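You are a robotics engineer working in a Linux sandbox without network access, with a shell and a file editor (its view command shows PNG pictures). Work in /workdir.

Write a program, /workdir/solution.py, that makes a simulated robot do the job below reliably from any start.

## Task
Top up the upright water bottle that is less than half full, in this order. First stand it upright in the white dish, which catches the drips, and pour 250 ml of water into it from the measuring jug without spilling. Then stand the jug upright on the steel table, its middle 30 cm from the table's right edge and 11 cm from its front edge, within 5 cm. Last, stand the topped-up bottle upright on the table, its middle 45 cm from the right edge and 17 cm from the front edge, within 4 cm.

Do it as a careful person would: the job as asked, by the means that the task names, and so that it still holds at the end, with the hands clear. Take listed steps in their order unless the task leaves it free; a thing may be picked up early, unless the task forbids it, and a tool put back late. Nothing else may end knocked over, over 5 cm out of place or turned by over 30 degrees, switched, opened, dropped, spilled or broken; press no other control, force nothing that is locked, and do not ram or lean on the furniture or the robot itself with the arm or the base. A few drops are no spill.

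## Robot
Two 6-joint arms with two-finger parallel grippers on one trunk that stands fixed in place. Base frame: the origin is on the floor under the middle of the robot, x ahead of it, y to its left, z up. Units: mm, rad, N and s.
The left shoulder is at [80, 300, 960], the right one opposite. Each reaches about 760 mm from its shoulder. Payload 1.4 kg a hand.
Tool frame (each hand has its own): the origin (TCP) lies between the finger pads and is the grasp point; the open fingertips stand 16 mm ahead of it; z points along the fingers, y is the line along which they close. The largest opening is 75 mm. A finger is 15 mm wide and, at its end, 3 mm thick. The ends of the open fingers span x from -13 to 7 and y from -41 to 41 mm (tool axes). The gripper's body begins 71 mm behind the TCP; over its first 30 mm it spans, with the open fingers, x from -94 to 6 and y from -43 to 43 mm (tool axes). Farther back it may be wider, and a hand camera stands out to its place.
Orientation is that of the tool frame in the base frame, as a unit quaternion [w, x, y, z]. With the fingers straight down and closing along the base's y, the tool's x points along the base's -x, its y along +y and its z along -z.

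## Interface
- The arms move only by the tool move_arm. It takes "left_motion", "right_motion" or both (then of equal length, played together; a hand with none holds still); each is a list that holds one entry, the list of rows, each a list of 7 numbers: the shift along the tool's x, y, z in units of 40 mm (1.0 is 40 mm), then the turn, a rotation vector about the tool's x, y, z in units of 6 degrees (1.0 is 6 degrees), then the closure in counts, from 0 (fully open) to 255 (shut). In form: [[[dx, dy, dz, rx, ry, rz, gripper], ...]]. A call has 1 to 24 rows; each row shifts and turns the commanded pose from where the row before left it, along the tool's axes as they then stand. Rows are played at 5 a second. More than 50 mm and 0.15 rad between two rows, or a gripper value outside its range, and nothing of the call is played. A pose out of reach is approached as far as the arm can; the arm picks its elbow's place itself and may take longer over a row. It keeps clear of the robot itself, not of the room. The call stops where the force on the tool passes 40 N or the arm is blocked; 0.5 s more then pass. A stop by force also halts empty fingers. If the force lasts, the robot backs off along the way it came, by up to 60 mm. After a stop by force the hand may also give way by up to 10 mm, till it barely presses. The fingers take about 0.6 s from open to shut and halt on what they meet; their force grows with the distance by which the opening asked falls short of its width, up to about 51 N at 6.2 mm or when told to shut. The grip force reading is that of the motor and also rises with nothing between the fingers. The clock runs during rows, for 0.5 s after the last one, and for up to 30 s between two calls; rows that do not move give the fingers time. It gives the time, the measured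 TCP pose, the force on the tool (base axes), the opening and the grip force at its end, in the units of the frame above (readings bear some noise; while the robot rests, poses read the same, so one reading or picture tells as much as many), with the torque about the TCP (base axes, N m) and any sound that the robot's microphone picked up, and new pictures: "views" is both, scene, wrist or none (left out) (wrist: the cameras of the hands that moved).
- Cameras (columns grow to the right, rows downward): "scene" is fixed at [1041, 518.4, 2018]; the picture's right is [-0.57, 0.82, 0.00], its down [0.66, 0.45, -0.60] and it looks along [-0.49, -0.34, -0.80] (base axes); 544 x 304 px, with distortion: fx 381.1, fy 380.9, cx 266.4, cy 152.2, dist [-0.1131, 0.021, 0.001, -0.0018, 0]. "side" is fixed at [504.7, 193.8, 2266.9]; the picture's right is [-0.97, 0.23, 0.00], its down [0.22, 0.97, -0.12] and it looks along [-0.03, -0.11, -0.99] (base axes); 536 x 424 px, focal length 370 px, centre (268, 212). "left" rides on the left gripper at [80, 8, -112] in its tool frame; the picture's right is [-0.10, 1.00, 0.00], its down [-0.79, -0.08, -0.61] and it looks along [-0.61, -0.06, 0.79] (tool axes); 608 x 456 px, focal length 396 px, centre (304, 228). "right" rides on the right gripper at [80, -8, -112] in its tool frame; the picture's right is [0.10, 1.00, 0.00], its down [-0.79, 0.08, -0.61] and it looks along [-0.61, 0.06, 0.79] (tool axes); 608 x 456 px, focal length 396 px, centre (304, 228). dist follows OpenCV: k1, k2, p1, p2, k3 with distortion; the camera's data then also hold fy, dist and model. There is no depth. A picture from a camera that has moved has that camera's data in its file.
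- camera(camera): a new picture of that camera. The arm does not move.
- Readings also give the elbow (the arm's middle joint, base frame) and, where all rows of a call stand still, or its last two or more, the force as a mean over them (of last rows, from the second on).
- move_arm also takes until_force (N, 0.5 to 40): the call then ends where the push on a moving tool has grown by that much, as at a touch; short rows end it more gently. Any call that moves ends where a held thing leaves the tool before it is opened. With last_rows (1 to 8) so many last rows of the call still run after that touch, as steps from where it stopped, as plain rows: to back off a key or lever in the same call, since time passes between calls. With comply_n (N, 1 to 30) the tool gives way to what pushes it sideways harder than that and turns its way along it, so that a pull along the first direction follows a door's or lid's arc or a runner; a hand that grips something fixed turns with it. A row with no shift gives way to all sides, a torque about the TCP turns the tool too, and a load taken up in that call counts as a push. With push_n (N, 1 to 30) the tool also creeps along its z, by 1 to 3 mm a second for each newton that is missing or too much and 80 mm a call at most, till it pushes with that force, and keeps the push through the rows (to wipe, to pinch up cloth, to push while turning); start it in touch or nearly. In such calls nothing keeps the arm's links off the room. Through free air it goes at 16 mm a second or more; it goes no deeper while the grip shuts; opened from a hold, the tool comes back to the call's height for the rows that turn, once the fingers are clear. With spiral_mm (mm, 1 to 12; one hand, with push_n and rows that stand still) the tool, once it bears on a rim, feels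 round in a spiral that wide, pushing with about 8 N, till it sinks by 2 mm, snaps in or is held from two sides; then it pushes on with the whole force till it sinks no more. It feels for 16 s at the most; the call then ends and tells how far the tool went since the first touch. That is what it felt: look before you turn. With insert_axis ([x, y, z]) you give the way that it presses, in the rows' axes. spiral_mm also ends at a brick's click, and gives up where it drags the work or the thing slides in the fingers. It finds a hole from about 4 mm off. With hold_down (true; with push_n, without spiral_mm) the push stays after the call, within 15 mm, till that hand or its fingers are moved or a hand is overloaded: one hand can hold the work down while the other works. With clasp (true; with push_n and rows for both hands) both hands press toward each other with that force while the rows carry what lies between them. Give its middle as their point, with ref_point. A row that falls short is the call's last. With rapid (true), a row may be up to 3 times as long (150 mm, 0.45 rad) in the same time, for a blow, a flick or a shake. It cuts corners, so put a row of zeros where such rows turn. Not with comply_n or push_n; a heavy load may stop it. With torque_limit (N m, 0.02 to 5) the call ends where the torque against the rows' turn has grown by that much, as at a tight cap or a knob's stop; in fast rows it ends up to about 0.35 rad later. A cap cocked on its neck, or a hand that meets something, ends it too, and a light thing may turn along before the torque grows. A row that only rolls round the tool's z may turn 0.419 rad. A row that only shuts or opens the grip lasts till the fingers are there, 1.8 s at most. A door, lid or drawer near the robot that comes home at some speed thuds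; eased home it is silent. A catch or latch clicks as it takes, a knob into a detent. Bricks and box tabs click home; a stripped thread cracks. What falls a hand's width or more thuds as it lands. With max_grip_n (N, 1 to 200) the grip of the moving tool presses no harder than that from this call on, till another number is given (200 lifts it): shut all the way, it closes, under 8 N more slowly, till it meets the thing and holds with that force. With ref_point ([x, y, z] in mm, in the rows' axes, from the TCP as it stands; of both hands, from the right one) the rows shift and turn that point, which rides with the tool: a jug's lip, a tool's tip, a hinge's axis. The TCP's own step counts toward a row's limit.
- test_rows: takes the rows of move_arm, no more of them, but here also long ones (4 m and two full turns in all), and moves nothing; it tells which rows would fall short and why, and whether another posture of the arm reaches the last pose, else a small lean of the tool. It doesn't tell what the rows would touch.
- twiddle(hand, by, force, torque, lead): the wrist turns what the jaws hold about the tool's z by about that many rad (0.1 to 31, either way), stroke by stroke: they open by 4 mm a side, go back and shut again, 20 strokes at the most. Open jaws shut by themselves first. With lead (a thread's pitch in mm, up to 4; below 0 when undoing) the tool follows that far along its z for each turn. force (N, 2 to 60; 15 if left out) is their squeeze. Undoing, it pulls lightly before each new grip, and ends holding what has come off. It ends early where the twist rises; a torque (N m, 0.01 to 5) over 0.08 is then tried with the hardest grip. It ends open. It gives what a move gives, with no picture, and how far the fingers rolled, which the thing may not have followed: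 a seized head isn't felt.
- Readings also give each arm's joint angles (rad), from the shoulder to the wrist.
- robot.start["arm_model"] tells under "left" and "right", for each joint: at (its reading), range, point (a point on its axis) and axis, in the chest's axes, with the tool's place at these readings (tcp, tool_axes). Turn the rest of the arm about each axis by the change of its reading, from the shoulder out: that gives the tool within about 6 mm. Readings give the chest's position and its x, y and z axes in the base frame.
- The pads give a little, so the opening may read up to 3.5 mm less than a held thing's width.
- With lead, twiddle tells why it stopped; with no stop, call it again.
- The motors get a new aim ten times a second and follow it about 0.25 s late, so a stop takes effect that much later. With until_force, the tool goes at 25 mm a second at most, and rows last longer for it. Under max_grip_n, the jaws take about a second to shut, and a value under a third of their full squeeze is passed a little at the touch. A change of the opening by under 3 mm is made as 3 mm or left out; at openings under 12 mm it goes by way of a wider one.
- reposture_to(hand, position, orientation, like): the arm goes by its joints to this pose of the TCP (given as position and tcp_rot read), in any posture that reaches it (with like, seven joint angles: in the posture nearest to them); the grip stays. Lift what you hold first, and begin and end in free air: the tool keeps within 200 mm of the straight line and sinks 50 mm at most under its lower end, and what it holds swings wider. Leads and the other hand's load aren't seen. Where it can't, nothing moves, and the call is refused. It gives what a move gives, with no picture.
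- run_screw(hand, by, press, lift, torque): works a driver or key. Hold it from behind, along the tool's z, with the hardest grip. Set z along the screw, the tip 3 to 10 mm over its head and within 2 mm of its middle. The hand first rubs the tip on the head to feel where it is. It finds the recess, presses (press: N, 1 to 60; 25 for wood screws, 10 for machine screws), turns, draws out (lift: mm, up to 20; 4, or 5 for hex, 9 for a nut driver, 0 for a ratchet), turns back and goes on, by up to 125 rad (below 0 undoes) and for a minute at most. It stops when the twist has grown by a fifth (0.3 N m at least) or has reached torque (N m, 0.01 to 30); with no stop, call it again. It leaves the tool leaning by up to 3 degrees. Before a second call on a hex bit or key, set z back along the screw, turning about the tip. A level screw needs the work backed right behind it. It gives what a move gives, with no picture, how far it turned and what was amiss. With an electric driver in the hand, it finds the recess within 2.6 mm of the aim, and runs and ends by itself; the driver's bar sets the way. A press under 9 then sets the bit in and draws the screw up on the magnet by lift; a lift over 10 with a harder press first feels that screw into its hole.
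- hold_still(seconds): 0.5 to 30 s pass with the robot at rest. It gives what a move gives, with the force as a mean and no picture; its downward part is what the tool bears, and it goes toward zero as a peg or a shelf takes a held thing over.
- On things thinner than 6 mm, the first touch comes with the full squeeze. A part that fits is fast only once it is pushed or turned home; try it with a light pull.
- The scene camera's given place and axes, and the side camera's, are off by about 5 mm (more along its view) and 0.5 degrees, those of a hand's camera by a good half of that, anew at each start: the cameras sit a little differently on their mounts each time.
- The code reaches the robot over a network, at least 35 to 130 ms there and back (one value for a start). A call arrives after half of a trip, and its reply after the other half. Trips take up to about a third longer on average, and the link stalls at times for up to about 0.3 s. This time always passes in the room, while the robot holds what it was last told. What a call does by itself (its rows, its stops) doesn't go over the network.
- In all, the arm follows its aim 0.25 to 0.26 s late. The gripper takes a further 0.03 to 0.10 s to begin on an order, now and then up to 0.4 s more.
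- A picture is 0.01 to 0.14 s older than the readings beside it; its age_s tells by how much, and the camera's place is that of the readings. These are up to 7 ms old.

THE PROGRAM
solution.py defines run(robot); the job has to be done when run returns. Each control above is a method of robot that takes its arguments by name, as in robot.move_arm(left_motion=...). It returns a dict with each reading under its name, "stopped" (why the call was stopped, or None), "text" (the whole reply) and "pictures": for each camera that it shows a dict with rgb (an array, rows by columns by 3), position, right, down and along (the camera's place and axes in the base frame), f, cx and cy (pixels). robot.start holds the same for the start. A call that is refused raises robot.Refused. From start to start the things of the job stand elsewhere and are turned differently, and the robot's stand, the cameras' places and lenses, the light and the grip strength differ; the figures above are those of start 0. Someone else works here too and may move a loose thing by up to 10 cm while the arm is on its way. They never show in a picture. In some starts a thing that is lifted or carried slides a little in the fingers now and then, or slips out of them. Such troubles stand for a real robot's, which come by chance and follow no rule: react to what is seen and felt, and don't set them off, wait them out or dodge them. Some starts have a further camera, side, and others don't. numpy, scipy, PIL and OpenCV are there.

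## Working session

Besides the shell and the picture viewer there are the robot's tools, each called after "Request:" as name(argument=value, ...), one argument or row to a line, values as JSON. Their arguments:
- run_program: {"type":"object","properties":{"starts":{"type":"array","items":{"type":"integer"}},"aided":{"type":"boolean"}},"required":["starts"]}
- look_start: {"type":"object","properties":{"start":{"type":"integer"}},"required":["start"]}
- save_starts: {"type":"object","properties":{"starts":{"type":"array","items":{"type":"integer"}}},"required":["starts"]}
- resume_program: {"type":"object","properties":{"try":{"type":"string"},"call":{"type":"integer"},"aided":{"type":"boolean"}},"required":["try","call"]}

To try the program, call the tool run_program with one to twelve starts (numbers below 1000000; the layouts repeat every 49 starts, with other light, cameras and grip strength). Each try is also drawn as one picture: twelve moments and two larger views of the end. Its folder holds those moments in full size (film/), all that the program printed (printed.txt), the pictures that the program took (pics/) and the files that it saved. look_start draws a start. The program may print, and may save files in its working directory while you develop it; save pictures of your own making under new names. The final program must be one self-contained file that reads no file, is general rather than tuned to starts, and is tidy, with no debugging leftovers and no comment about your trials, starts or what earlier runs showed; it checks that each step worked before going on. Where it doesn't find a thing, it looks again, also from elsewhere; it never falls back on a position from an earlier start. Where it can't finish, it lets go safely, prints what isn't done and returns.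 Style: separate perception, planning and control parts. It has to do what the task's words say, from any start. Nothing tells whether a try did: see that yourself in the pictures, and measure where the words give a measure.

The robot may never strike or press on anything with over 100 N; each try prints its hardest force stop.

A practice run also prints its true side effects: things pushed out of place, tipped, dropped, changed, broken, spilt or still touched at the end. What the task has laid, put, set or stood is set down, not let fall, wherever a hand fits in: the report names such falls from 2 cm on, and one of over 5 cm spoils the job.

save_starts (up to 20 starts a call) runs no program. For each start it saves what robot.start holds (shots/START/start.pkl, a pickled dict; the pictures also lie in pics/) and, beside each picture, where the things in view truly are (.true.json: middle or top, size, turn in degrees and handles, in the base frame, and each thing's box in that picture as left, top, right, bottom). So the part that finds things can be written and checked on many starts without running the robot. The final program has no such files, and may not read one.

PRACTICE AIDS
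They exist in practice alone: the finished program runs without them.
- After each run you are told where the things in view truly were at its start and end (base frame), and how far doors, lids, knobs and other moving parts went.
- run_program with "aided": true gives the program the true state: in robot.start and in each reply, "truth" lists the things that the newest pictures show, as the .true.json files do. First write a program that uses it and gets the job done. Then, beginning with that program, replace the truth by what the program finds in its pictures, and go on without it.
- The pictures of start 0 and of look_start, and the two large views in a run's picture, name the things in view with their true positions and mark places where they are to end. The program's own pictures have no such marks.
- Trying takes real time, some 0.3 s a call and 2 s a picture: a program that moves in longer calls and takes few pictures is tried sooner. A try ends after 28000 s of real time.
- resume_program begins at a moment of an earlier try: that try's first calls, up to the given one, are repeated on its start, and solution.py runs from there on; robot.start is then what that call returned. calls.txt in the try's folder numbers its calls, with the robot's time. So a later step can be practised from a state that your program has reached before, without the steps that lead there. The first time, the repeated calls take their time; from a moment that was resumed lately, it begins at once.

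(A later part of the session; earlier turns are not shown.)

```bash
cd /workdir
for s in 1 5 6 14 21 23 28 35; do echo == $s; grep -E "POUR tilt|RAISED" runs/017_start$s/log.txt | head -22 | cut -c1-150; done
```

```text
== 1
117  156.4   982s    POUR tilt 27.4/27.4 dry 37 water 590 poured 0 lip [-5.   3.2 16.7]
120  158.2  1010s    POUR tilt 31.4/30.7 dry 37 water 590 poured 0 lip [-5.1  1.6 12.9]
123  160.0  1051s    POUR tilt 35.4/34.9 dry 37 water 590 poured 0 lip [-4.3  0.9 18.5]
125  160.9  1077s    POUR tilt 37.4/37.3 dry 37 water 590 poured 0 lip [-2.6  1.7 14. ]
127  161.9  1103s    POUR tilt 39.4/39.2 dry 37 water 590 poured 0 lip [-3.8  2.4 19.3]
129  162.8  1132s    POUR tilt 41.2/41.2 dry 37 water 590 poured 0 lip [-4.   2.8 20.3]
131  163.8  1164s    POUR tilt 42.9/42.9 dry 37 water 590 poured 0 lip [-3.9 -0.3 17.4]
133  164.8  1195s    POUR tilt 44.6/44.8 dry 37 water 590 poured 0 lip [-3.6  1.  13.8]
135  165.7  1225s    POUR tilt 46.2/46.4 dry 37 water 590 poured 0 lip [-4.3  0.5 10.5]
137  166.7  1253s    POUR tilt 47.8/47.7 dry 37 water 590 poured 6 lip [-3.8  0.6  8.7]
139  167.6  1281s    POUR tilt 49.1/49.0 dry 37 water 590 poured 11 lip [-3.8  0.1 12.7]
141  168.6  1309s    POUR tilt 50.2/50.2 dry 37 water 590 poured 29 lip [-3.5  0.  11.7]
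143  169.5  1333s    POUR tilt 51.1/51.1 dry 37 water 590 poured 54 lip [-3.3 -0.2 10.5]
145  170.4  1360s    POUR tilt 51.4/51.6 dry 37 water 590 poured 71 lip [-4.9 -0.5 10.6]
147  171.3  1386s    POUR tilt 51.7/51.6 dry 37 water 590 poured 79 lip [-4.  -0.2 10.1]
149  172.3  1409s    POUR tilt 52.5/52.2 dry 37 water 590 poured 89 lip [-3.6  0.7 10. ]
151  173.2  1433s    POUR tilt 53.4/53.4 dry 37 water 590 poured 107 lip [-2.9  0.9  8.8]
153  174.2  1457s    POUR tilt 54.1/54.3 dry 37 water 590 poured 125 lip [-3.7  0.8  7.1]
155  175.1  1481s    POUR tilt 54.7/55.0 dry 37 water 590 poured 142 lip [-4.2  0.1  7.5]
157  176.1  1503s    POUR tilt 55.2/55.4 dry 37 water 590 poured 153 lip [-4.2 -0.3  8.5]
159  177.0  1525s    POUR tilt 56.0/55.7 dry 37 water 590 poured 164 lip [-4.  -0.1  8.1]
161  178.0  1554s    POUR tilt 56.9/56.7 dry 37 water 590 poured 176 lip [-4.7  0.5  8.6]
== 5
 88  117.6   433s    POUR tilt 4.9/5.1 dry 15 water 912 poured 0 lip [-2.6 -1.1 95.4]
 91  119.9   442s    POUR tilt 8.9/8.3 dry 15 water 912 poured 0 lip [-6.2 -8.1 37.8]
 94  121.7   451s    POUR tilt 12.9/12.2 dry 15 water 912 poured 0 lip [-5.2 -4.2 24.1]
 96  122.6   456s    POUR tilt 15.5/15.5 dry 15 water 912 poured 0 lip [-5.1 -1.8 18.9]
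 98  123.6   462s    POUR tilt 18.1/17.8 dry 15 water 912 poured 0 lip [-4.1 -1.3 16.7]
100  124.5   468s    POUR tilt 20.6/20.8 dry 15 water 912 poured 0 lip [-5.5 -1.6 12.8]
102  125.5   475s    POUR tilt 23.0/22.9 dry 15 water 912 poured 0 lip [-3.9 -0.6 17. ]
104  126.4   482s    POUR tilt 25.4/25.5 dry 15 water 912 poured 0 lip [-3.5  0.1 15.9]
106  127.3   488s    POUR tilt 27.8/27.7 dry 15 water 912 poured 0 lip [-4.1  0.2 16.4]
108  128.2   493s    POUR tilt 30.1/30.2 dry 15 water 912 poured 0 lip [-3.9  0.4 16.2]
110  129.1   498s    POUR tilt 32.2/32.4 dry 15 water 912 poured 0 lip [-3.3  1.4 15.8]
112  130.0   507s    POUR tilt 34.3/34.4 dry 15 water 912 poured 0 lip [-2.8  1.9 15.4]
114  130.9   519s    POUR tilt 36.4/36.4 dry 15 water 912 poured 0 lip [-4.   2.  16.6]
116  131.9   530s    POUR tilt 38.3/38.4 dry 15 water 912 poured 0 lip [-3.9  1.9 17. ]
118  132.8   544s    POUR tilt 40.2/40.2 dry 15 water 912 poured 0 lip [-4.4  1.5 18.8]
120  133.8   559s    POUR tilt 42.0/42.1 dry 15 water 912 poured 0 lip [-4.5  2.2 17.2]
122  134.7   572s    POUR tilt 43.7/44.3 dry 15 water 912 poured 0 lip [-3.9  2.5 10.7]
122  134.7   572s RAISED Setback("the level in the bottle doesn't rise") _stream<g
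127  138.8   618s RAISED Setback("the level in the bottle doesn't rise") _stream<g<run<pour<g
179  193.1   864s    POUR tilt 10.9/11.1 dry 21 water 835 poured 0 lip [-3.9 -0.8 47.9]
182  194.9   873s    POUR tilt 14.9/14.3 dry 21 water 835 poured 0 lip [-4.6  1.3 30.5]
185  196.7   885s    POUR tilt 18.9/18.7 dry 21 water 835 poured 0 lip [-4.7 -0.1 17.8]
== 6
 18   35.3   119s RAISED Setback('the bottle has been moved') _make_sure<take<take_bottle<stand_bottle_in_dish<g
128  184.7  1105s    POUR tilt 9.4/9.7 dry 19 water 854 poured 0 lip [-4.7 -5.5 48.3]
130  185.8  1121s    POUR tilt 13.4/13.4 dry 19 water 854 poured 0 lip [-6.8 -5.2 12.5]
133  187.6  1149s    POUR tilt 17.4/17.0 dry 19 water 854 poured 0 lip [-4.5 -0.5 14.4]
135  188.5  1165s    POUR tilt 20.0/19.9 dry 19 water 854 poured 0 lip [-5.5 -1.2 14.6]
137  189.5  1177s    POUR tilt 22.4/22.4 dry 19 water 854 poured 0 lip [-4.  -1.4 16.3]
139  190.5  1190s    POUR tilt 24.9/25.0 dry 19 water 854 poured 0 lip [-2.8  0.6 18. ]
141  191.4  1202s    POUR tilt 27.2/27.3 dry 19 water 854 poured 0 lip [-3.9  0.9 19.4]
143  192.3  1214s    POUR tilt 29.5/29.5 dry 19 water 854 poured 0 lip [-4.1  0.7 18.2]
145  193.3  1225s    POUR tilt 31.7/31.7 dry 19 water 854 poured 0 lip [-3.3  2.3 17.6]
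147  194.3  1242s    POUR tilt 33.8/33.7 dry 19 water 854 poured 0 lip [-4.3  2.  24.4]
149  195.3  1260s    POUR tilt 35.9/35.9 dry 19 water 854 poured 0 lip [-3.7  2.4 20.7]
151  196.2  1274s    POUR tilt 37.9/38.0 dry 19 water 854 poured 0 lip [-3.9  1.1 17.1]
153  197.2  1290s    POUR tilt 39.8/39.9 dry 19 water 854 poured 0 lip [-3.5  0.7 15.3]
155  198.1  1304s    POUR tilt 41.6/41.5 dry 19 water 854 poured 0 lip [-4.3 -0.5 14.7]
157  199.1  1318s    POUR tilt 43.3/43.4 dry 19 water 854 poured 0 lip [-4.3  0.3 11.1]
159  200.0  1334s    POUR tilt 45.0/45.0 dry 19 water 854 poured 0 lip [-4.2 -0.3 12.6]
161  201.0  1352s    POUR tilt 46.6/47.0 dry 19 water 854 poured 11 lip [-4.6  1.   8.9]
161  201.0  1352s RAISED Setback("the level in the bottle doesn't rise") _stream<g
166  205.2  1424s RAISED Setback("the level in the bottle doesn't rise") _stream<g<run<pour<g
220  262.1  1874s    POUR tilt 8.3/8.6 dry 18 water 880 poured 11 lip [-3.4  1.9 60.7]
223  264.0  1883s    POUR tilt 12.3/12.1 dry 18 water 880 poured 11 lip [-5.8 -0.6 31.8]
== 14
 92  122.7   689s    POUR tilt 11.5/11.8 dry 21 water 827 poured 0 lip [-2.9 -0.8 38.1]
 95  124.6   705s    POUR tilt 15.5/15.0 dry 21 water 827 poured 0 lip [-5.5  0.4 21.4]
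 98  126.5   728s    POUR tilt 19.5/19.2 dry 21 water 827 poured 0 lip [-5.9  0.2 13.3]
100  127.5   742s    POUR tilt 22.0/21.8 dry 21 water 827 poured 0 lip [-4.7 -0.6 15.7]
102  128.5   756s    POUR tilt 24.4/24.5 dry 21 water 827 poured 0 lip [-3.6 -0.3 17. ]
104  129.5   766s    POUR tilt 26.8/27.0 dry 21 water 827 poured 0 lip [-2.1  0.2 19. ]
106  130.5   775s    POUR tilt 29.1/29.0 dry 21 water 827 poured 0 lip [-4.1  1.  17.1]
108  131.4   785s    POUR tilt 31.3/31.3 dry 21 water 827 poured 0 lip [-4.3  2.7 20. ]
110  132.7   794s    POUR tilt 33.4/33.6 dry 21 water 827 poured 0 lip [-3.2  2.5 19.3]
112  133.7   809s    POUR tilt 35.5/35.7 dry 21 water 827 poured 0 lip [-3.5  3.1 19.3]
114  134.6   828s    POUR tilt 37.5/37.8 dry 21 water 827 poured 0 lip [-3.3  3.2 14.7]
116  135.6   846s    POUR tilt 39.4/39.5 dry 21 water 827 poured 0 lip [-3.8  0.4 16.2]
118  136.7   863s    POUR tilt 41.2/41.0 dry 21 water 827 poured 0 lip [-3.9  0.  15.4]
120  137.6   886s    POUR tilt 43.0/43.1 dry 21 water 827 poured 0 lip [-3.6  0.4 11.7]
122  138.7   914s    POUR tilt 44.7/45.0 dry 21 water 827 poured 0 lip [-4.2  0.2  8.8]
124  139.6   949s    POUR tilt 46.3/46.4 dry 21 water 827 poured 0 lip [-3.7 -0.  12. ]
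126  140.6   996s    POUR tilt 47.8/47.8 dry 21 water 827 poured 14 lip [-4.3 -0.1 10. ]
126  140.6   996s RAISED Setback("the level in the bottle doesn't rise") _stream<g
131  145.1  1158s RAISED Setback("the level in the bottle doesn't rise") _stream<g<run<pour<g
187  203.8  1609s    POUR tilt 9.9/10.1 dry 20 water 861 poured 14 lip [-3.1  1.2 49.5]
190  205.8  1632s    POUR tilt 13.9/13.5 dry 20 water 861 poured 14 lip [-5.7  1.1 26.5]
193  207.6  1661s    POUR tilt 17.9/17.9 dry 20 water 861 poured 14 lip [-5.2 -0.2 16. ]
== 21
 80   98.1   537s    POUR tilt 5.3/5.4 dry 15 water 907 poured 0 lip [-6.4 -8.9 79.7]
 83  100.0   555s    POUR tilt 9.3/9.0 dry 15 water 907 poured 0 lip [-4.8 -3.5 46.7]
 86  101.7   573s    POUR tilt 13.3/13.6 dry 15 water 907 poured 0 lip [-5.  -1.9 24.7]
 88  102.6   584s    POUR tilt 15.9/15.8 dry 15 water 907 poured 0 lip [-5.7 -2.  21.1]
 90  103.5   596s    POUR tilt 18.4/18.5 dry 15 water 907 poured 0 lip [-4.  -1.  15.7]
 92  104.4   608s    POUR tilt 21.0/20.9 dry 15 water 907 poured 0 lip [-4.7 -0.7 14.6]
 94  105.3   620s    POUR tilt 23.4/23.4 dry 15 water 907 poured 0 lip [-3.3  1.  17. ]
 96  106.2   631s    POUR tilt 25.8/25.7 dry 15 water 907 poured 0 lip [-3.9  1.1 16.7]
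 98  107.1   647s    POUR tilt 28.1/28.1 dry 15 water 907 poured 0 lip [-3.2  0.9 16. ]
100  108.3   665s    POUR tilt 30.4/30.4 dry 15 water 907 poured 0 lip [-3.5  0.7 14. ]
102  109.2   677s    POUR tilt 32.6/32.8 dry 15 water 907 poured 0 lip [-3.5  1.7 16.1]
104  110.1   690s    POUR tilt 34.7/34.8 dry 15 water 907 poured 0 lip [-2.3  2.6 17.5]
106  111.0   709s    POUR tilt 36.7/37.0 dry 15 water 907 poured 0 lip [-3.3  2.8 12.5]
108  112.0   727s    POUR tilt 38.6/38.7 dry 15 water 907 poured 0 lip [-3.6  1.7 19.2]
110  112.9   745s    POUR tilt 40.5/40.5 dry 15 water 907 poured 0 lip [-3.4  2.3 15.5]
112  113.8   761s    POUR tilt 42.3/42.2 dry 15 water 907 poured 0 lip [-3.4  1.  15.2]
114  114.7   776s    POUR tilt 44.0/44.0 dry 15 water 907 poured 0 lip [-3.4  0.7 13.2]
114  114.7   776s RAISED Setback("the level in the bottle doesn't rise") _stream<g
119  118.8   843s RAISED Setback("the level in the bottle doesn't rise") _stream<g<run<pour<g
178  178.2  1375s    POUR tilt 10.2/10.2 dry 20 water 843 poured 0 lip [-4.4 -0.2 46.8]
181  180.0  1386s    POUR tilt 14.2/13.8 dry 20 water 843 poured 0 lip [-4.9  0.4 27. ]
184  181.7  1399s    POUR tilt 18.2/18.1 dry 20 water 843 poured 0 lip [-4.7 -0.6 19.6]
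== 23
 18   34.6   117s RAISED Setback('the bottle has been moved') _make_sure<take<take_bottle<stand_bottle_in_dish<g
 89  121.8   610s    POUR tilt 9.2/9.9 dry 19 water 857 poured 0 lip [-3.7 -2.8 39.5]
 92  123.8   638s    POUR tilt 13.2/12.7 dry 19 water 857 poured 0 lip [-6.1 -3.9 21. ]
 95  125.6   661s    POUR tilt 17.2/17.1 dry 19 water 857 poured 0 lip [-6.4 -4.  13.8]
 97  126.6   676s    POUR tilt 19.7/19.5 dry 19 water 857 poured 0 lip [-5.2 -1.2 12.7]
 99  127.6   687s    POUR tilt 22.2/22.4 dry 19 water 857 poured 0 lip [-4.6 -0.8 13.4]
101  128.6   704s    POUR tilt 24.6/24.6 dry 19 water 857 poured 0 lip [-3.1  0.3 18.3]
103  129.6   715s    POUR tilt 27.0/26.9 dry 19 water 857 poured 0 lip [-3.5 -0.1 16.8]
105  130.6   727s    POUR tilt 29.3/29.3 dry 19 water 857 poured 0 lip [-4.8  0.  13.8]
107  131.6   741s    POUR tilt 31.5/31.7 dry 19 water 857 poured 0 lip [-4.5  0.2 13.4]
109  132.5   751s    POUR tilt 33.6/33.8 dry 19 water 857 poured 0 lip [-3.6  1.5 13.1]
111  133.5   764s    POUR tilt 35.7/35.6 dry 19 water 857 poured 0 lip [-3.2  2.2 15.4]
113  134.4   782s    POUR tilt 37.7/37.9 dry 19 water 857 poured 0 lip [-3.4  1.6 16.7]
115  135.4   797s    POUR tilt 39.6/39.5 dry 19 water 857 poured 0 lip [-4.   2.  18.1]
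117  136.3   814s    POUR tilt 41.4/41.4 dry 19 water 857 poured 0 lip [-3.7  1.8 17.3]
119  137.3   833s    POUR tilt 43.1/43.2 dry 19 water 857 poured 0 lip [-4.3  1.6 18.4]
121  138.3   850s    POUR tilt 44.8/44.9 dry 19 water 857 poured 0 lip [-4.7  2.8 14.5]
123  139.2   870s    POUR tilt 46.4/46.4 dry 19 water 857 poured 0 lip [-4.6  0.5  9.6]
123  139.2   870s RAISED Setback("the level in the bottle doesn't rise") _stream<g
128  143.5  1007s RAISED Setback("the level in the bottle doesn't rise") _stream<g<run<pour<g
191  207.0  1496s    POUR tilt 8.0/8.5 dry 18 water 872 poured 0 lip [-4.6 -0.3 68.5]
194  209.0  1509s    POUR tilt 12.0/11.8 dry 18 water 872 poured 0 lip [-4.9  0.9 40.1]
== 28
101  132.2   838s    POUR tilt 15.9/15.9 dry 26 water 766 poured 0 lip [-5.8 -6.4 10.4]
104  134.2   868s    POUR tilt 19.9/19.2 dry 26 water 766 poured 0 lip [-6.8 -3.8 10.6]
107  136.1   892s    POUR tilt 23.9/23.5 dry 26 water 766 poured 0 lip [-5.2 -1.7 14. ]
109  137.1   912s    POUR tilt 26.3/26.3 dry 26 water 766 poured 0 lip [-4.  -1.9 13.5]
111  138.1   930s    POUR tilt 28.6/28.4 dry 26 water 766 poured 0 lip [-3.5 -1.  14.6]
113  139.1   946s    POUR tilt 30.8/30.8 dry 26 water 766 poured 0 lip [-2.7  1.  14.2]
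115  140.1   969s    POUR tilt 33.0/32.9 dry 26 water 766 poured 0 lip [-2.5  2.1 18.7]
117  141.2  1001s    POUR tilt 35.1/35.1 dry 26 water 766 poured 0 lip [-2.9  3.1 18.3]
119  142.1  1033s    POUR tilt 37.1/37.3 dry 26 water 766 poured 0 lip [-3.1  3.2 21.1]
121  143.2  1063s    POUR tilt 39.0/39.0 dry 26 water 766 poured 0 lip [-4.5  3.7 19.2]
123  144.2  1087s    POUR tilt 40.8/41.2 dry 26 water 766 poured 0 lip [-4.3  2.  14. ]
125  145.2  1116s    POUR tilt 42.6/42.8 dry 26 water 766 poured 0 lip [-3.5  1.1 13. ]
127  146.2  1148s    POUR tilt 44.3/44.3 dry 26 water 766 poured 0 lip [-3.9  1.8 11. ]
129  147.2  1180s    POUR tilt 46.0/46.1 dry 26 water 766 poured 0 lip [-3.3  0.3 11.5]
131  148.3  1222s    POUR tilt 47.5/47.6 dry 26 water 766 poured 0 lip [-4.3  0.7  9.6]
133  149.3  1254s    POUR tilt 49.0/48.9 dry 26 water 766 poured 9 lip [-3.2 -0.4 12.1]
135  150.3  1285s    POUR tilt 50.2/50.4 dry 26 water 766 poured 26 lip [-4.3  0.3 10. ]
137  151.4  1315s    POUR tilt 51.0/50.9 dry 26 water 766 poured 43 lip [-3.4 -0.4  9.8]
139  152.4  1346s    POUR tilt 51.6/51.8 dry 26 water 766 poured 65 lip [-4.2  0.1  8.5]
141  153.4  1377s    POUR tilt 52.2/52.2 dry 26 water 766 poured 71 lip [-3.7  0.1  8.6]
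143  154.4  1402s    POUR tilt 52.9/52.9 dry 26 water 766 poured 87 lip [-4.9  0.1  9.6]
145  155.5  1428s    POUR tilt 53.8/53.9 dry 26 water 766 poured 100 lip [-2.6  0.4  8.8]
== 35
 83  104.3   600s    POUR tilt 12.7/12.8 dry 23 water 810 poured 0 lip [-1.9  1.3 30.7]
 86  106.2   620s    POUR tilt 16.7/16.3 dry 23 water 810 poured 0 lip [-4.2 -1.  19.8]
 89  108.0   645s    POUR tilt 20.7/20.4 dry 23 water 810 poured 0 lip [-5.1  0.  12.8]
 91  109.0   661s    POUR tilt 23.2/22.9 dry 23 water 810 poured 0 lip [-4.  -0.4 15.5]
 93  109.9   672s    POUR tilt 25.6/25.5 dry 23 water 810 poured 0 lip [-2.8  1.2 18.6]
 95  110.9   682s    POUR tilt 27.9/27.9 dry 23 water 810 poured 0 lip [-2.8  1.6 17.3]
 97  111.9   690s    POUR tilt 30.2/30.2 dry 23 water 810 poured 0 lip [-2.8  1.  16.1]
 99  112.8   699s    POUR tilt 32.4/32.4 dry 23 water 810 poured 0 lip [-3.   3.1 16.9]
101  113.9   712s    POUR tilt 34.5/34.7 dry 23 water 810 poured 0 lip [-3.2  2.7 19.7]
103  114.9   728s    POUR tilt 36.5/36.6 dry 23 water 810 poured 0 lip [-3.1  3.2 19.2]
105  115.8   745s    POUR tilt 38.5/38.4 dry 23 water 810 poured 0 lip [-4.2  1.9 17. ]
107  116.9   762s    POUR tilt 40.3/40.3 dry 23 water 810 poured 0 lip [-3.9  2.2 15.1]
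109  117.8   780s    POUR tilt 42.1/42.0 dry 23 water 810 poured 0 lip [-3.4  1.3 12.4]
111  118.8   798s    POUR tilt 43.8/43.9 dry 23 water 810 poured 0 lip [-4.2  1.2  9.5]
113  119.7   821s    POUR tilt 45.5/45.9 dry 23 water 810 poured 9 lip [-3.4  1.3  8.6]
115  120.7   848s    POUR tilt 46.8/46.6 dry 23 water 810 poured 9 lip [-2.8 -0.2 11.5]
117  121.7   878s    POUR tilt 48.1/48.2 dry 23 water 810 poured 14 lip [-4.1 -0.2  9.1]
119  122.7   908s    POUR tilt 49.4/49.5 dry 23 water 810 poured 11 lip [-4.3 -0.1  8. ]
119  122.7   908s RAISED Setback("the level in the bottle doesn't rise") _stream<g
124  127.0  1074s RAISED Setback("the level in the bottle doesn't rise") _stream<g<run<pour<g
183  189.5  1604s    POUR tilt 12.4/12.8 dry 22 water 826 poured 11 lip [-4.   0.6 39. ]
185  190.6  1620s    POUR tilt 16.4/15.7 dry 22 water 826 poured 11 lip [-5.4  0.5 25.2]
```

```bash
cd /workdir && grep -v "   fit " runs/017_start14/log.txt | cut -c1-250 | sed -n '1,125p'
```

```text
  1    0.0     6s   l 6 travel<rise<run<run miss[ 1.  0. -6.] dq[-0.1  0.5  0.7 -0.4 -0.3 -0.3] w75.1 g0.1 F[ 1. -0. -1.] W0.0 lead0 
  2    1.9    10s   r 6 travel<rise<run<run miss[ 1.  1. -5.] dq[ 0.1  0.5  0.5 -0.2 -0.  -0.1] w75.1 g0.1 F[ 1. -1. -4.] W0.0 lead0 
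  2    3.7    10s FIND_TABLE
  3    3.7    23s   r 18 travel<go<view<find_table miss[-2.  1. -2.] dq[ 0.1 -0.4  0.6  0.   0.4 -0.5] w75.1 g0.1 F[ 0.  1. -0.] W0.0 lead0 
  4    8.3    26s   pic r find_table<find_table<g<run  lvNone
  4    8.3    26s FIND_THINGS
  5    8.3    35s   r 7 travel<go<view<find_things miss[ 2. -2. -5.] dq[-0.2  0.4  0.2  0.4  0.5  0.3] w75.1 g0.1 F[ 2. -2.  2.] W0.0 lead0 
  6   11.5    40s   pic r look<find_things<g<run jug?[ 627. -251.  890.] err[-1. -3.  0.] dyaw1 lvNone
  7   11.5    52s   r 7 travel<go<view<find_things miss[-1. -1. -0.] dq[ 0.1 -0.1 -0.3  0.7  0.6  0.4] w75.1 g0.1 F[2. 0. 2.] W0.0 lead0 
  8   15.8    57s   pic r look<find_things<g<run dish?[559. -15. 890.] err[-0.  1.  0.] bottle?[585. 136. 890.] err[1. 2. 0.] jug?[ 627. -251.  890.] err[-1. -3.  0.] dyaw1 lvNone
  9   15.8    70s   l 13 travel<go<view<find_things miss[-0.  0. -1.] dq[-0.2 -0.  -0.1  0.1 -0.5  0.3] w75.1 g0.1 F[ 1. -1.  2.] W0.0 lead0 
 10   21.3    75s   pic l look<find_things<g<run dish[557. -18. 890.] err[-2. -2.  0.] bottle[583. 131. 890.] err[-1. -2.  0.] jug[ 626. -250.  890.] err[-2. -2. -0.] dyaw1 lv73.0
 11   21.3    84s   l 7 travel<go<view<find_things miss[ 1.  2. -3.] dq[-0.2  0.3 -0.   0.4  0.4  0.3] w75.1 g0.0 F[ 4. -2.  2.] W0.0 lead0 
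 12   24.9    86s   pic l look<find_things<g<run dish[558. -18. 890.] err[-1. -2.  0.] bottle[583. 132. 890.] err[-1. -2.  0.] jug[ 626. -250.  890.] err[-1. -2. -0.] dyaw0 lv73.0
 12   24.9    86s STAND_BOTTLE_IN_DISH
 13   24.9   103s   r 24 travel<go<watch<take miss[-14.   2.  -7.] dq[ 0.9 -1.7  1.2  1.1  1.  11.3] w75.1 g0.1 F[ 0. -1.  0.] W0.0 lead0 
 14   31.7   107s   r 2 travel<go<watch<take miss[-3. -0.  0.] dq[ 0.1 -0.6  0.5  0.2  0.4  0.5] w75.1 g0.0 F[-2.  1. -0.] W0.0 lead0 
 15   32.7   118s   l 16 travel<go<take<take_bottle miss[-2. -1.  3.] dq[ 0.3 -0.3 -0.4  0.7  0.1 -0.2] w75.1 g0.1 F[-2. -0. -1.] W0.0 lead0 
 16   36.6   120s   pic r look<_make_sure<take<take_bottle dish[558. -18. 890.] err[-1. -2.  0.] bottle[583. 132. 890.] err[-1. -2.  0.] jug[ 627. -250.  890.] err[-1. -2. -0.] dyaw1 lv73.0
 17   36.6   123s   pic l glance<_make_sure<take<take_bottle dish[560. -18. 890.] err[ 1. -2.  0.] bottle[585. 132. 890.] err[ 1. -2.  0.] jug[ 628. -250.  890.] err[ 1. -2. -0.] dyaw0 lv73.0
 18   36.6   129s   l 6 move<take<take_bottle<stand_bottle_in_dish miss[-3.  1. -8.] dq[-0.1 -0.3  1.3 -0.2 -0.1 -0. ] w75.1 g0.2 F[-6.  1. -3.] W0.0 lead3 
 19   39.1   131s   pic r look<_make_sure<take<take_bottle dish[560. -18. 890.] err[ 1. -2.  0.] bottle[585. 132. 890.] err[ 1. -2.  0.] jug[ 629. -250.  890.] err[ 1. -2. -0.] dyaw0 lv73.0
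 20   39.1   134s   pic l glance<_make_sure<take<take_bottle dish[559. -18. 890.] err[-0. -2.  0.] bottle[584. 132. 890.] err[ 0. -2.  0.] jug[ 628. -250.  890.] err[-0. -2. -0.] dyaw0 lv73.0
 21   39.1   137s   l 2 move<take<take_bottle<stand_bottle_in_dish miss[1. 1. 2.] dq[-0.2  0.  -0.3 -0.  -0.2 -0.1] w75.1 g0.1 F[-2.  1. -1.] W0.0 lead4 
 22   40.7   149s   l 5 take<take_bottle<stand_bottle_in_dish<g miss[2. 0. 5.] dq[-0.2  0.1 -0.6 -0.4 -0.2  0.3] w24.1 g25.5 F[-4.  1. -0.] W0.0 lead4 
 23   44.6   154s   l 3 lift<take_bottle<stand_bottle_in_dish<g miss[3. 0. 6.] dq[-0.2  0.1 -0.7 -0.4 -0.2  0.3] w24.1 g25.9 F[-4.  2. -3.] W2.2 lead28 
 24   45.8   174s   l 5 move<lift<take_bottle<stand_bottle_in_dish miss[1. 2. 4.] dq[-0.3 -0.  -0.3 -0.2 -0.3  0.3] w24.1 g25.3 F[-7.  3. -9.] W2.2 lead28 
 25   47.5   176s   pic r look<check<lift<take_bottle dish[559. -18. 890.] err[-0. -2.  0.] bottle*[581. 135. 950.] err[ 1. -0. -0.] tilt1/0 jug[ 628. -250.  890.] err[ 0. -2. -0.] dyaw0 lv73.0
 26   47.5   187s   l 10 move<lead<carry<hover miss[2. 3. 4.] dq[-0.5 -0.3 -0.1 -0.3 -0.4  0.4] w24.1 g25.2 F[-8.  6. -9.] W2.2 lead29 
 27   50.6   190s   l 1 settle<carry<hover<lower_into_dish miss[-1. -1.  4.] dq[ 0.1 -0.3 -0.1 -0.3  0.1  0.1] w24.1 g25.7 F[-3.  2. -3.] W2.2 lead26 
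 28   51.4   192s   l 1 settle<carry<hover<lower_into_dish miss[ 0. -1.  0.] dq[ 0.   0.   0.1 -0.3 -0.1  0.1] w24.1 g25.1 F[-4.  4. -6.] W2.2 lead23 
 29   52.2   194s   pic r look<check<hover<lower_into_dish dish[559. -18. 890.] err[-0. -2.  0.] bottle*[560. -19. 956.] err[-0. -2.  1.] tilt1/0 jug[ 628. -250.  890.] err[-0. -2. -0.] dyaw0 lv73.0
 30   52.2   201s   l 4 move<lead<lower_into_dish<stand_bottle_in_dish miss[ 4. -3. -8.] dq[ 0.1  1.5 -1.1  0.4  0.4 -0.2] w24.1 g24.9 F[ 6. -5.  1.] W2.2 lead24 
 30   54.5   201s DRAW_DISH
 31   54.5   206s   l 3 move<lead<put<set_down miss[ 4. -4.  2.] dq[ 0.1  1.  -1.3 -0.2  0.1 -0.2] w24.1 g25.5 F[ 6. -5.  2.] W2.2 lead24 
 32   55.8   211s   l 3 let_go<put<set_down<leave_in_dish miss[ 2. -2.  0.] dq[ 0.1  0.5 -0.4 -0.6  0.1 -0.2] w24.1 g24.4 F[-0. -0.  0.] W0.0 lead0 
 33   57.0   221s   l 2 let_go<put<set_down<leave_in_dish miss[ 2. -4.  1.] dq[ 0.3  0.5 -0.5 -0.6  0.1 -0.2] w74.4 g0.1 F[ 0. -0.  0.] W0.0 lead0 
 34   59.2   230s   l 6 move<let_go<put<set_down miss[ 4. -4.  1.] dq[ 0.2  1.2 -1.3 -0.1  0.1 -0.1] w74.4 g0.1 F[ 4. -2.  2.] W0.0 lead0 
 35   61.0   233s   pic r look<set_down<leave_in_dish<stand_bottle_in_dish dish[560. -18. 890.] err[ 1. -2.  0.] bottle[562. -22. 894.] err[ 0. -2.  0.] jug[ 629. -249.  890.] err[ 1. -2. -0.] dyaw0 lv73.0
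 35   61.0   233s TURN_JUG
 36   61.0   255s   l 13 travel<go<watch<take miss[-1.  2.  2.] dq[-0.2 -0.4  0.1  0.2 -0.5  0.5] w74.4 g0.2 F[-3.  6. -4.] W0.0 lead0 
 37   66.0   278s   r 19 travel<go<take<turn_jug miss[-3.  2.  2.] dq[ 0.1 -0.6  0.1  0.7 -0.4 -0.4] w42.2 g0.1 F[-4.  1. -1.] W0.0 lead0 
 38   70.5   279s   pic l look<_make_sure<take<turn_jug dish[560. -18. 890.] err[ 1. -2.  0.] bottle[562. -23. 894.] err[ 0. -3.  0.] jug[ 629. -249.  890.] err[ 1. -2. -0.] dyaw0 lv73.0
 39   70.5   284s   pic r glance<_make_sure<take<turn_jug dish[561. -18. 890.] err[ 2. -2.  0.] bottle[563. -23. 894.] err[ 1. -3.  0.] jug[ 629. -249.  890.] err[ 2. -1. -0.] dyaw0 lv73.0
 40   70.5   296s   r 5 move<take<turn_jug<g miss[ 0. -0.  6.] dq[-0.1 -0.5 -0.2 -0.1 -0.2  0.1] w42.2 g0.0 F[ 2. -0.  3.] W0.0 lead3 
 41   72.8   298s   pic l look<_make_sure<take<turn_jug dish[561. -18. 890.] err[ 2. -2.  0.] bottle[563. -23. 894.] err[ 1. -3.  0.] jug[ 629. -249.  890.] err[ 2. -2. -0.] dyaw0 lv73.0
 42   72.8   304s   pic r glance<_make_sure<take<turn_jug dish[561. -18. 890.] err[ 2. -1. -0.] bottle[563. -23. 894.] err[ 1. -3.  0.] jug[ 629. -249.  890.] err[ 2. -1. -0.] dyaw0 lv73.0
 43   72.8   310s   r 2 move<take<turn_jug<g miss[-0. -1. -3.] dq[-0.1  0.1  0.3 -0.1  0.3  0.1] w42.2 g0.1 F[-4. -0. -0.] W0.0 lead6 
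 44   74.6   321s   r 5 take<turn_jug<g<run miss[2. 0. 0.] dq[ 0.1  0.1  0.3 -1.1  0.2 -0.4] w6.7 g51.3 F[-3. -0. -1.] W0.0 lead6 
 45   76.4   328s   r 3 turn_jug<g<run<run miss[ 2. -0.  2.] dq[ 0.1 -0.   0.3 -1.2  0.4 -0.4] w6.7 g51.2 F[-4. -1. -3.] W3.0 lead28 
 46   77.6   346s   r 9 move<lead<turn_jug<g miss[-4. -8. -0.] dq[-0.6 -0.5  0.8 -0.   0.8 -0.4] w6.3 g51.2 F[-11.  -6.  -4.] W3.0 lead24 
 47   80.0   357s   r 3 let_go<turn_jug<g<run miss[-5. -9. -1.] dq[-0.6 -0.4  0.5  0.7  0.9 -0.5] w6.3 g50.8 F[-3. -3. -1.] W0.0 lead0 
 48   81.2   367s   r 2 let_go<turn_jug<g<run miss[-4. -5. -0.] dq[-0.2 -0.4  0.5  0.4  0.7 -0.3] w42.2 g0.1 F[-2. -1. -0.] W0.0 lead0 
 49   82.5   377s   r 5 move<let_go<turn_jug<g miss[-3. -3.  2.] dq[-0.1 -0.8  1.1 -0.6  0.4 -0.1] w42.2 g0.0 F[-3. -1. -3.] W0.0 lead0 
 50   84.1   378s   pic l look<turn_jug<g<run dish[561. -17. 890.] err[ 2. -1. -0.] bottle[563. -22. 894.] err[ 1. -2.  0.] jug[ 624. -263.  890.] err[ 1. -0. -0.] dyaw0 lv73.0
 50   84.1   378s TAKE_JUG
 51   84.1   393s   l 4 travel<go<watch<take miss[-3. -1.  1.] dq[ 0.4 -0.3  0.3 -0.2  0.3  0.4] w74.4 g0.1 F[ 2. -2.  2.] W0.0 lead0 
 52   86.3   408s   r 8 travel<go<take<take_jug miss[-2.  1.  5.] dq[ 0.2 -0.9  0.1  0.5  0.5  0.4] w42.2 g0.0 F[ 3. -1.  2.] W0.0 lead0 
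 53   89.0   410s   pic l look<_make_sure<take<take_jug dish[561. -17. 890.] err[ 2. -1. -0.] bottle[563. -23. 894.] err[ 1. -3.  0.] jug[ 625. -263.  890.] err[ 1. -1. -0.] dyaw0 lv73.0
 54   89.0   414s   pic r glance<_make_sure<take<take_jug dish[561. -17. 890.] err[ 2. -1. -0.] bottle[563. -23. 894.] err[ 1. -3.  0.] jug[ 625. -263.  890.] err[ 1. -1. -0.] dyaw0 lv73.0
 55   89.0   427s   r 6 move<take<take_jug<g miss[-4. -2. -2.] dq[-0.5 -0.4  1.1 -0.6 -0.8 -0.3] w42.2 g0.0 F[-7. -0.  0.] W0.0 lead4 
 56   91.5   429s   pic l look<_make_sure<take<take_jug dish[561. -17. 890.] err[ 2. -1. -0.] bottle[563. -23. 894.] err[ 1. -3.  0.] jug[ 625. -263.  890.] err[ 1. -1. -0.] dyaw-1 lv73.0
 57   91.5   434s   pic r glance<_make_sure<take<take_jug dish[561. -18. 890.] err[ 2. -2. -0.] bottle[563. -23. 894.] err[ 1. -3.  0.] jug[ 625. -264.  890.] err[ 1. -1. -0.] dyaw0 lv73.0
 58   91.5   441s   r 2 move<take<take_jug<g miss[-1. -2. -4.] dq[-0.   0.1  0.3  0.1  0.5 -0. ] w42.2 g0.1 F[-8.  1. -1.] W0.0 lead5 
 59   93.2   447s   r 1 settle<take<take_jug<g miss[-1. -1. -4.] dq[-0.   0.1 -0.   0.7  0.3 -0.2] w42.2 g0.1 F[-4. -0.  1.] W0.0 lead5 
 60   94.0   453s   r 1 settle<take<take_jug<g miss[-1. -1. -3.] dq[-0.   0.1 -0.   0.6  0.2 -0.1] w42.2 g0.0 F[-5. -1.  0.] W0.0 lead7 
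 61   94.9   458s   r 1 settle<take<take_jug<g miss[-0. -0. -2.] dq[-0.   0.2 -0.1  0.3 -0.1 -0. ] w42.2 g0.1 F[-10.   0.  -1.] W0.0 lead8 
 62   95.8   474s   r 5 take<take_jug<g<run miss[ 0. -0. -2.] dq[-0.   0.2 -0.1  0.2 -0.1 -0.1] w9.6 g50.5 F[-5. -0. -0.] W0.0 lead8 
 63   97.8   480s   r rep lift<take_jug<g<run miss[ 0.  0. -1.] dq[-0.   0.1 -0.1  0.2 -0.2 -0. ] w9.6 g51.0 F[-6.  1. -4.] W6.7 lead77 
 64   98.6   488s   r rep lift<take_jug<g<run miss[1. 0. 0.] dq[-0.   0.1 -0.2  0.1 -0.2  0.1] w9.6 g51.3 F[-8.  0. -6.] W6.7 lead77 
 65   99.5   493s   r rep lift<take_jug<g<run miss[1. 2. 2.] dq[ 0.  -0.  -0.3  0.2 -0.5  0.1] w9.6 g50.8 F[-1.  0. -6.] W6.7 lead77 
 66  100.3   501s   r rep move<lift<take_jug<g miss[  2.   1. -30.] dq[ 0.   3.   2.  -4.2 -0.4  0.1] w9.6 g51.1 F[-4.  0. -9.] W6.7 lead78 
 67  101.1   507s   r rep move<lift<take_jug<g miss[  3.   2. -18.] dq[ 0.1  2.2  0.  -0.9 -0.4  0.1] w9.6 g51.2 F[ -2.   1. -12.] W6.7 lead78 
 68  102.0   512s   r rep lift<take_jug<g<run miss[ 5.  2. -9.] dq[ 0.1  1.7 -0.4 -1.3 -0.4  0.4] w9.6 g50.9 F[ -1.  -0. -13.] W9.0 lead102 
 69  102.8   520s   r rep lift<take_jug<g<run miss[7. 3. 2.] dq[ 0.1  1.2 -0.9 -1.7 -0.6  0.8] w9.6 g51.9 F[ -4.   0. -10.] W9.0 lead102 
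 70  103.6   522s   pic l look<check<lift<take_jug dish[561. -18. 890.] err[ 2. -2. -0.] bottle[563. -23. 894.] err[ 1. -3.  0.] jug*[ 636. -262.  926.] err[ 2. -2. -0.] dyaw-5 tilt1/1 lv73.0
 70  103.6   522s POUR
 71  103.6   539s   l rep travel<go<watch<_watch miss[ 12. -87.  -6.] dq[ 15.   12.8 -15.6   6.4  20.2   0. ] w74.4 g0.0 F[ 5. -3.  4.] W0.0 lead0 
 72  105.7   548s   l rep travel<go<watch<_watch miss[ 2. -1. -0.] dq[ 0.3  0.6 -0.9  0.8  0.6 -0.1] w74.4 g0.1 F[ 6. -2.  4.] W0.0 lead0 
 73  106.7   550s   pic l look<check<_check_bottle<_approach dish[561. -18. 890.] err[ 2. -2.  0.] bottle[563. -22. 894.] err[ 1. -2. -0.] jug*[ 636. -261.  927.] err[ 0. -2. -0.] dyaw-5 tilt1/1 lv73.0
 74  106.7   562s   r rep move<lead<carry<_approach miss[  17. -114. -104.] dq[-13.6   5.   18.8 -25.7  -5.7  10.3] w9.6 g50.8 F[ 3. -0. -8.] W9.0 lead105 
 75  108.2   570s   r rep move<lead<carry<_approach miss[ 17. -98. -89.] dq[-11.9   3.8  17.2 -23.2  -5.3   9.2] w9.6 g51.6 F[ -6.   1. -11.] W9.0 lead105 
 76  109.1   578s   r rep move<lead<carry<_approach miss[ 16. -79. -74.] dq[ -9.8   2.6  15.3 -20.2  -4.7   7.7] w9.6 g51.3 F[ -1.  -1. -11.] W9.0 lead105 
 77  110.0   587s   r rep move<lead<carry<_approach miss[ 15. -62. -57.] dq[ -7.9   1.7  13.  -17.4  -4.1   6.6] w9.6 g50.6 F[  5.  -1. -10.] W9.0 lead105 
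 78  110.9   592s   r rep move<lead<carry<_approach miss[ 14. -45. -43.] dq[ -5.9   1.3  10.1 -13.7  -3.3   5.1] w9.6 g50.7 F[ 5. -1. -8.] W9.0 lead105 
 79  111.7   600s   r rep move<lead<carry<_approach miss[ 12. -28. -26.] dq[ -3.9   0.7   7.3 -10.7  -2.6   3.8] w9.6 g50.7 F[  0.   1. -11.] W9.0 lead105 
 80  112.6   607s   r rep move<lead<carry<_approach miss[ 10. -10.  -7.] dq[-1.9  0.7  3.1 -6.6 -2.   2.7] w9.6 g50.5 F[ -1.  -0. -10.] W9.0 lead105 
 81  113.4   614s   r rep move<lead<carry<_approach miss[ 8.  5. 12.] dq[ 0.   0.8 -1.  -3.  -1.1  1.1] w9.6 g51.2 F[ -9.  -1. -14.] W9.0 lead105 
 82  114.3   619s   r rep settle<carry<_approach<run miss[4. 3. 5.] dq[ 0.1  0.7 -0.9 -1.  -0.5  0.3] w9.6 g50.7 F[ 0.  1. -9.] W9.0 lead96 
 83  115.1   628s   r rep settle<carry<_approach<run miss[1. 3. 5.] dq[ 0.2  0.1 -0.5 -0.5  0.   0.3] w9.6 g51.2 F[11.  1. -2.] W9.0 lead92 
 84  116.0   630s   pic l look<check<_check_bottle<_approach dish[561. -18. 890.] err[ 2. -2.  0.] bottle[563. -22. 894.] err[ 1. -2. -0.] jug*[ 607. -151. 1037.] err[ 1. -3. -5.] dyaw-4 tilt12/12 lv73.0
 85  116.0   645s   l rep travel<go<watch<_watch miss[100.  45.  20.] dq[-28.9  -2.2 -17.7  33.2 -53.8  12.2] w74.4 g0.0 F[ 3. -0.  3.] W0.0 lead0 
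 86  117.9   652s   l rep travel<go<watch<_watch miss[68. 12. 15.] dq[-15.4  -1.3  -9.6  18.  -28.9   6.5] w74.4 g0.1 F[2. 0. 3.] W0.0 lead0 
 87  118.8   660s   l rep travel<go<watch<_watch miss[0. 0. 5.] dq[-0.1 -0.4 -0.5  0.5 -0.4  0.2] w74.4 g0.0 F[1. 0. 3.] W0.0 lead0 
 88  119.8   663s   pic l look<check<_check_bottle<_approach dish[561. -17. 890.] err[ 2. -1.  0.] bottle[563. -22. 894.] err[ 1. -2. -0.] jug*[ 607. -150. 1038.] err[ 1. -2. -4.] dyaw-4 tilt12/12 lv73.0
 89  119.8   678s   r rep move<lead<_aim<_approach miss[  7. -16.   4.] dq[-2.2  0.8 -1.8  0.7 -2.2 -1.3] w9.6 g50.6 F[10.  1. -3.] W9.0 lead93 
 90  121.8   684s   r rep move<lead<_aim<_approach miss[0. 1. 3.] dq[ 0.2  0.1 -0.9  0.7  0.3 -0.3] w9.6 g51.6 F[ 2. -1. -6.] W9.0 lead93 
 91  122.7   686s   pic l _approach<run<pour<g dish[561. -17. 890.] err[ 2. -1.  0.] bottle[563. -22. 894.] err[ 1. -2. -0.] jug*[ 593. -118. 1036.] err[ 1. -1. -5.] dyaw-4 tilt12/12 lv73.0
 91  122.7   686s _STREAM
 92  122.7   689s    POUR tilt 11.5/11.8 dry 21 water 827 poured 0 lip [-2.9 -0.8 38.1]
 92  122.7   689s   pic l _look<look<_stream<g dish[561. -18. 890.] err[ 2. -2.  0.] bottle[563. -22. 894.] err[ 1. -2. -0.] jug*[ 594. -118. 1037.] err[ 2. -2. -3.] dyaw-4 tilt12/12 lv73.0
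 93  122.7   697s   r rep move<lead<_aim<_stream miss[-0. -0. -0.] dq[-0.4  0.2 -0.7  1.  -0.7  2.2] w9.6 g51.2 F[ 8.  1. -3.] W9.0 lead92 
 94  123.8   703s   r rep move<lead<_aim<_stream miss[-0. -2.  0.] dq[-0.2 -0.  -0.3  0.6  0.1  0.6] w9.6 g50.7 F[ 6.  1. -3.] W9.0 lead92 
 95  124.6   705s    POUR tilt 15.5/15.0 dry 21 water 827 poured 0 lip [-5.5  0.4 21.4]
 95  124.6   705s   pic l _look<look<_stream<g dish[560. -18. 890.] err[ 1. -2.  0.] bottle[563. -22. 894.] err[ 1. -2. -0.] jug*[ 594. -128. 1026.] err[ 3. -3. -4.] dyaw-4 tilt15/15 lv73.0
 96  124.6   712s   r rep move<lead<_aim<_stream miss[ -0.  -2. -11.] dq[-0.6 -0.1  1.9 -1.1 -1.   2.2] w9.6 g51.3 F[ 2.  0. -8.] W9.0 lead92 
 97  125.6   724s   r rep move<lead<_aim<_stream miss[-0. -1. -9.] dq[-0.1 -0.1  1.6 -1.1  0.2  0.5] w9.6 g50.8 F[  0.  -1. -13.] W9.0 lead92 
 98  126.5   728s    POUR tilt 19.5/19.2 dry 21 water 827 poured 0 lip [-5.9  0.2 13.3]
 98  126.5   728s   pic l _look<look<_stream<g dish[560. -18. 890.] err[ 1. -2.  0.] bottle[563. -22. 894.] err[ 1. -2. -0.] jug*[ 597. -136. 1026.] err[ 2. -2. -6.] dyaw-3 tilt19/19 lv73.0
 99  126.5   739s   r rep move<lead<_aim<_stream miss[ 1. -1. -2.] dq[-0.2  0.   0.4 -0.4 -0.4  0.1] w9.6 g51.4 F[  0.  -1. -11.] W9.0 lead97 
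100  127.5   742s    POUR tilt 22.0/21.8 dry 21 water 827 poured 0 lip [-4.7 -0.6 15.7]
100  127.5   742s   pic l _look<look<_stream<g dish[560. -18. 890.] err[ 1. -2.  0.] bottle[563. -22. 894.] err[ 1. -2. -0.] jug*[ 600. -140. 1034.] err[ 2. -3. -5.] dyaw-3 tilt22/22 lv73.0
101  127.5   754s   r rep move<lead<_aim<_stream miss[ 0. -0. -0.] dq[ 0.1 -0.2  0.5 -0.7  0.2  0. ] w9.6 g50.9 F[  0.   0. -10.] W9.0 lead98 
102  128.5   756s    POUR tilt 24.4/24.5 dry 21 water 827 poured 0 lip [-3.6 -0.3 17. ]
102  128.5   756s   pic l _look<look<_stream<g dish[560. -18. 890.] err[ 1. -2.  0.] bottle[563. -22. 894.] err[ 1. -1. -0.] jug*[ 601. -143. 1041.] err[ 3. -3. -7.] dyaw-3 tilt24/24 lv73.0
103  128.5   764s   r rep move<lead<_aim<_stream miss[-1.  1.  3.] dq[ 0.2 -0.3  0.  -0.1  0.3 -0. ] w9.6 g51.4 F[ 4.  1. -8.] W9.0 lead99 
104  129.5   766s    POUR tilt 26.8/27.0 dry 21 water 827 poured 0 lip [-2.1  0.2 19. ]
104  129.5   766s   pic l _look<look<_stream<g dish[560. -18. 890.] err[ 1. -2.  0.] bottle[563. -22. 894.] err[ 1. -1. -0.] jug*[ 601. -146. 1048.] err[ 2. -4. -7.] dyaw-4 tilt27/27 lv73.0
105  129.5   773s   r rep move<lead<_aim<_stream miss[-1. -1.  1.] dq[-0.1 -0.3  0.3 -0.2  0.   0.1] w9.6 g51.5 F[ -2.  -0. -12.] W9.0 lead97 
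106  130.5   775s    POUR tilt 29.1/29.0 dry 21 water 827 poured 0 lip [-4.1  1.  17.1]
106  130.5   775s   pic l _look<look<_stream<g dish[560. -18. 890.] err[ 1. -2.  0.] bottle[563. -22. 894.] err[ 1. -1. -0.] jug*[ 602. -151. 1051.] err[ 2. -4. -8.] dyaw-3 tilt29/29 lv73.0
107  130.5   782s   r rep move<lead<_aim<_stream miss[-2. -1.  3.] dq[-0.2 -0.5  0.2  0.  -0.5  0. ] w9.6 g51.5 F[-10.  -3. -17.] W9.0 lead97 
108  131.4   785s    POUR tilt 31.3/31.3 dry 21 water 827 poured 0 lip [-4.3  2.7 20. ]
108  131.4   785s   pic l _look<look<_stream<g dish[560. -18. 890.] err[ 1. -2.  0.] bottle[562. -22. 894.] err[ 1. -2. -0.] jug*[ 602. -155. 1059.] err[ 3. -4. -9.] dyaw-3 tilt31/31 lv73.0
109  131.4   792s   r rep move<lead<_aim<_stream miss[-3. -1.  7.] dq[ 0.1 -0.6 -0.4  0.5  0.2 -0.2] w9.6 g50.9 F[ -7.  -3. -14.] W9.0 lead95 
```

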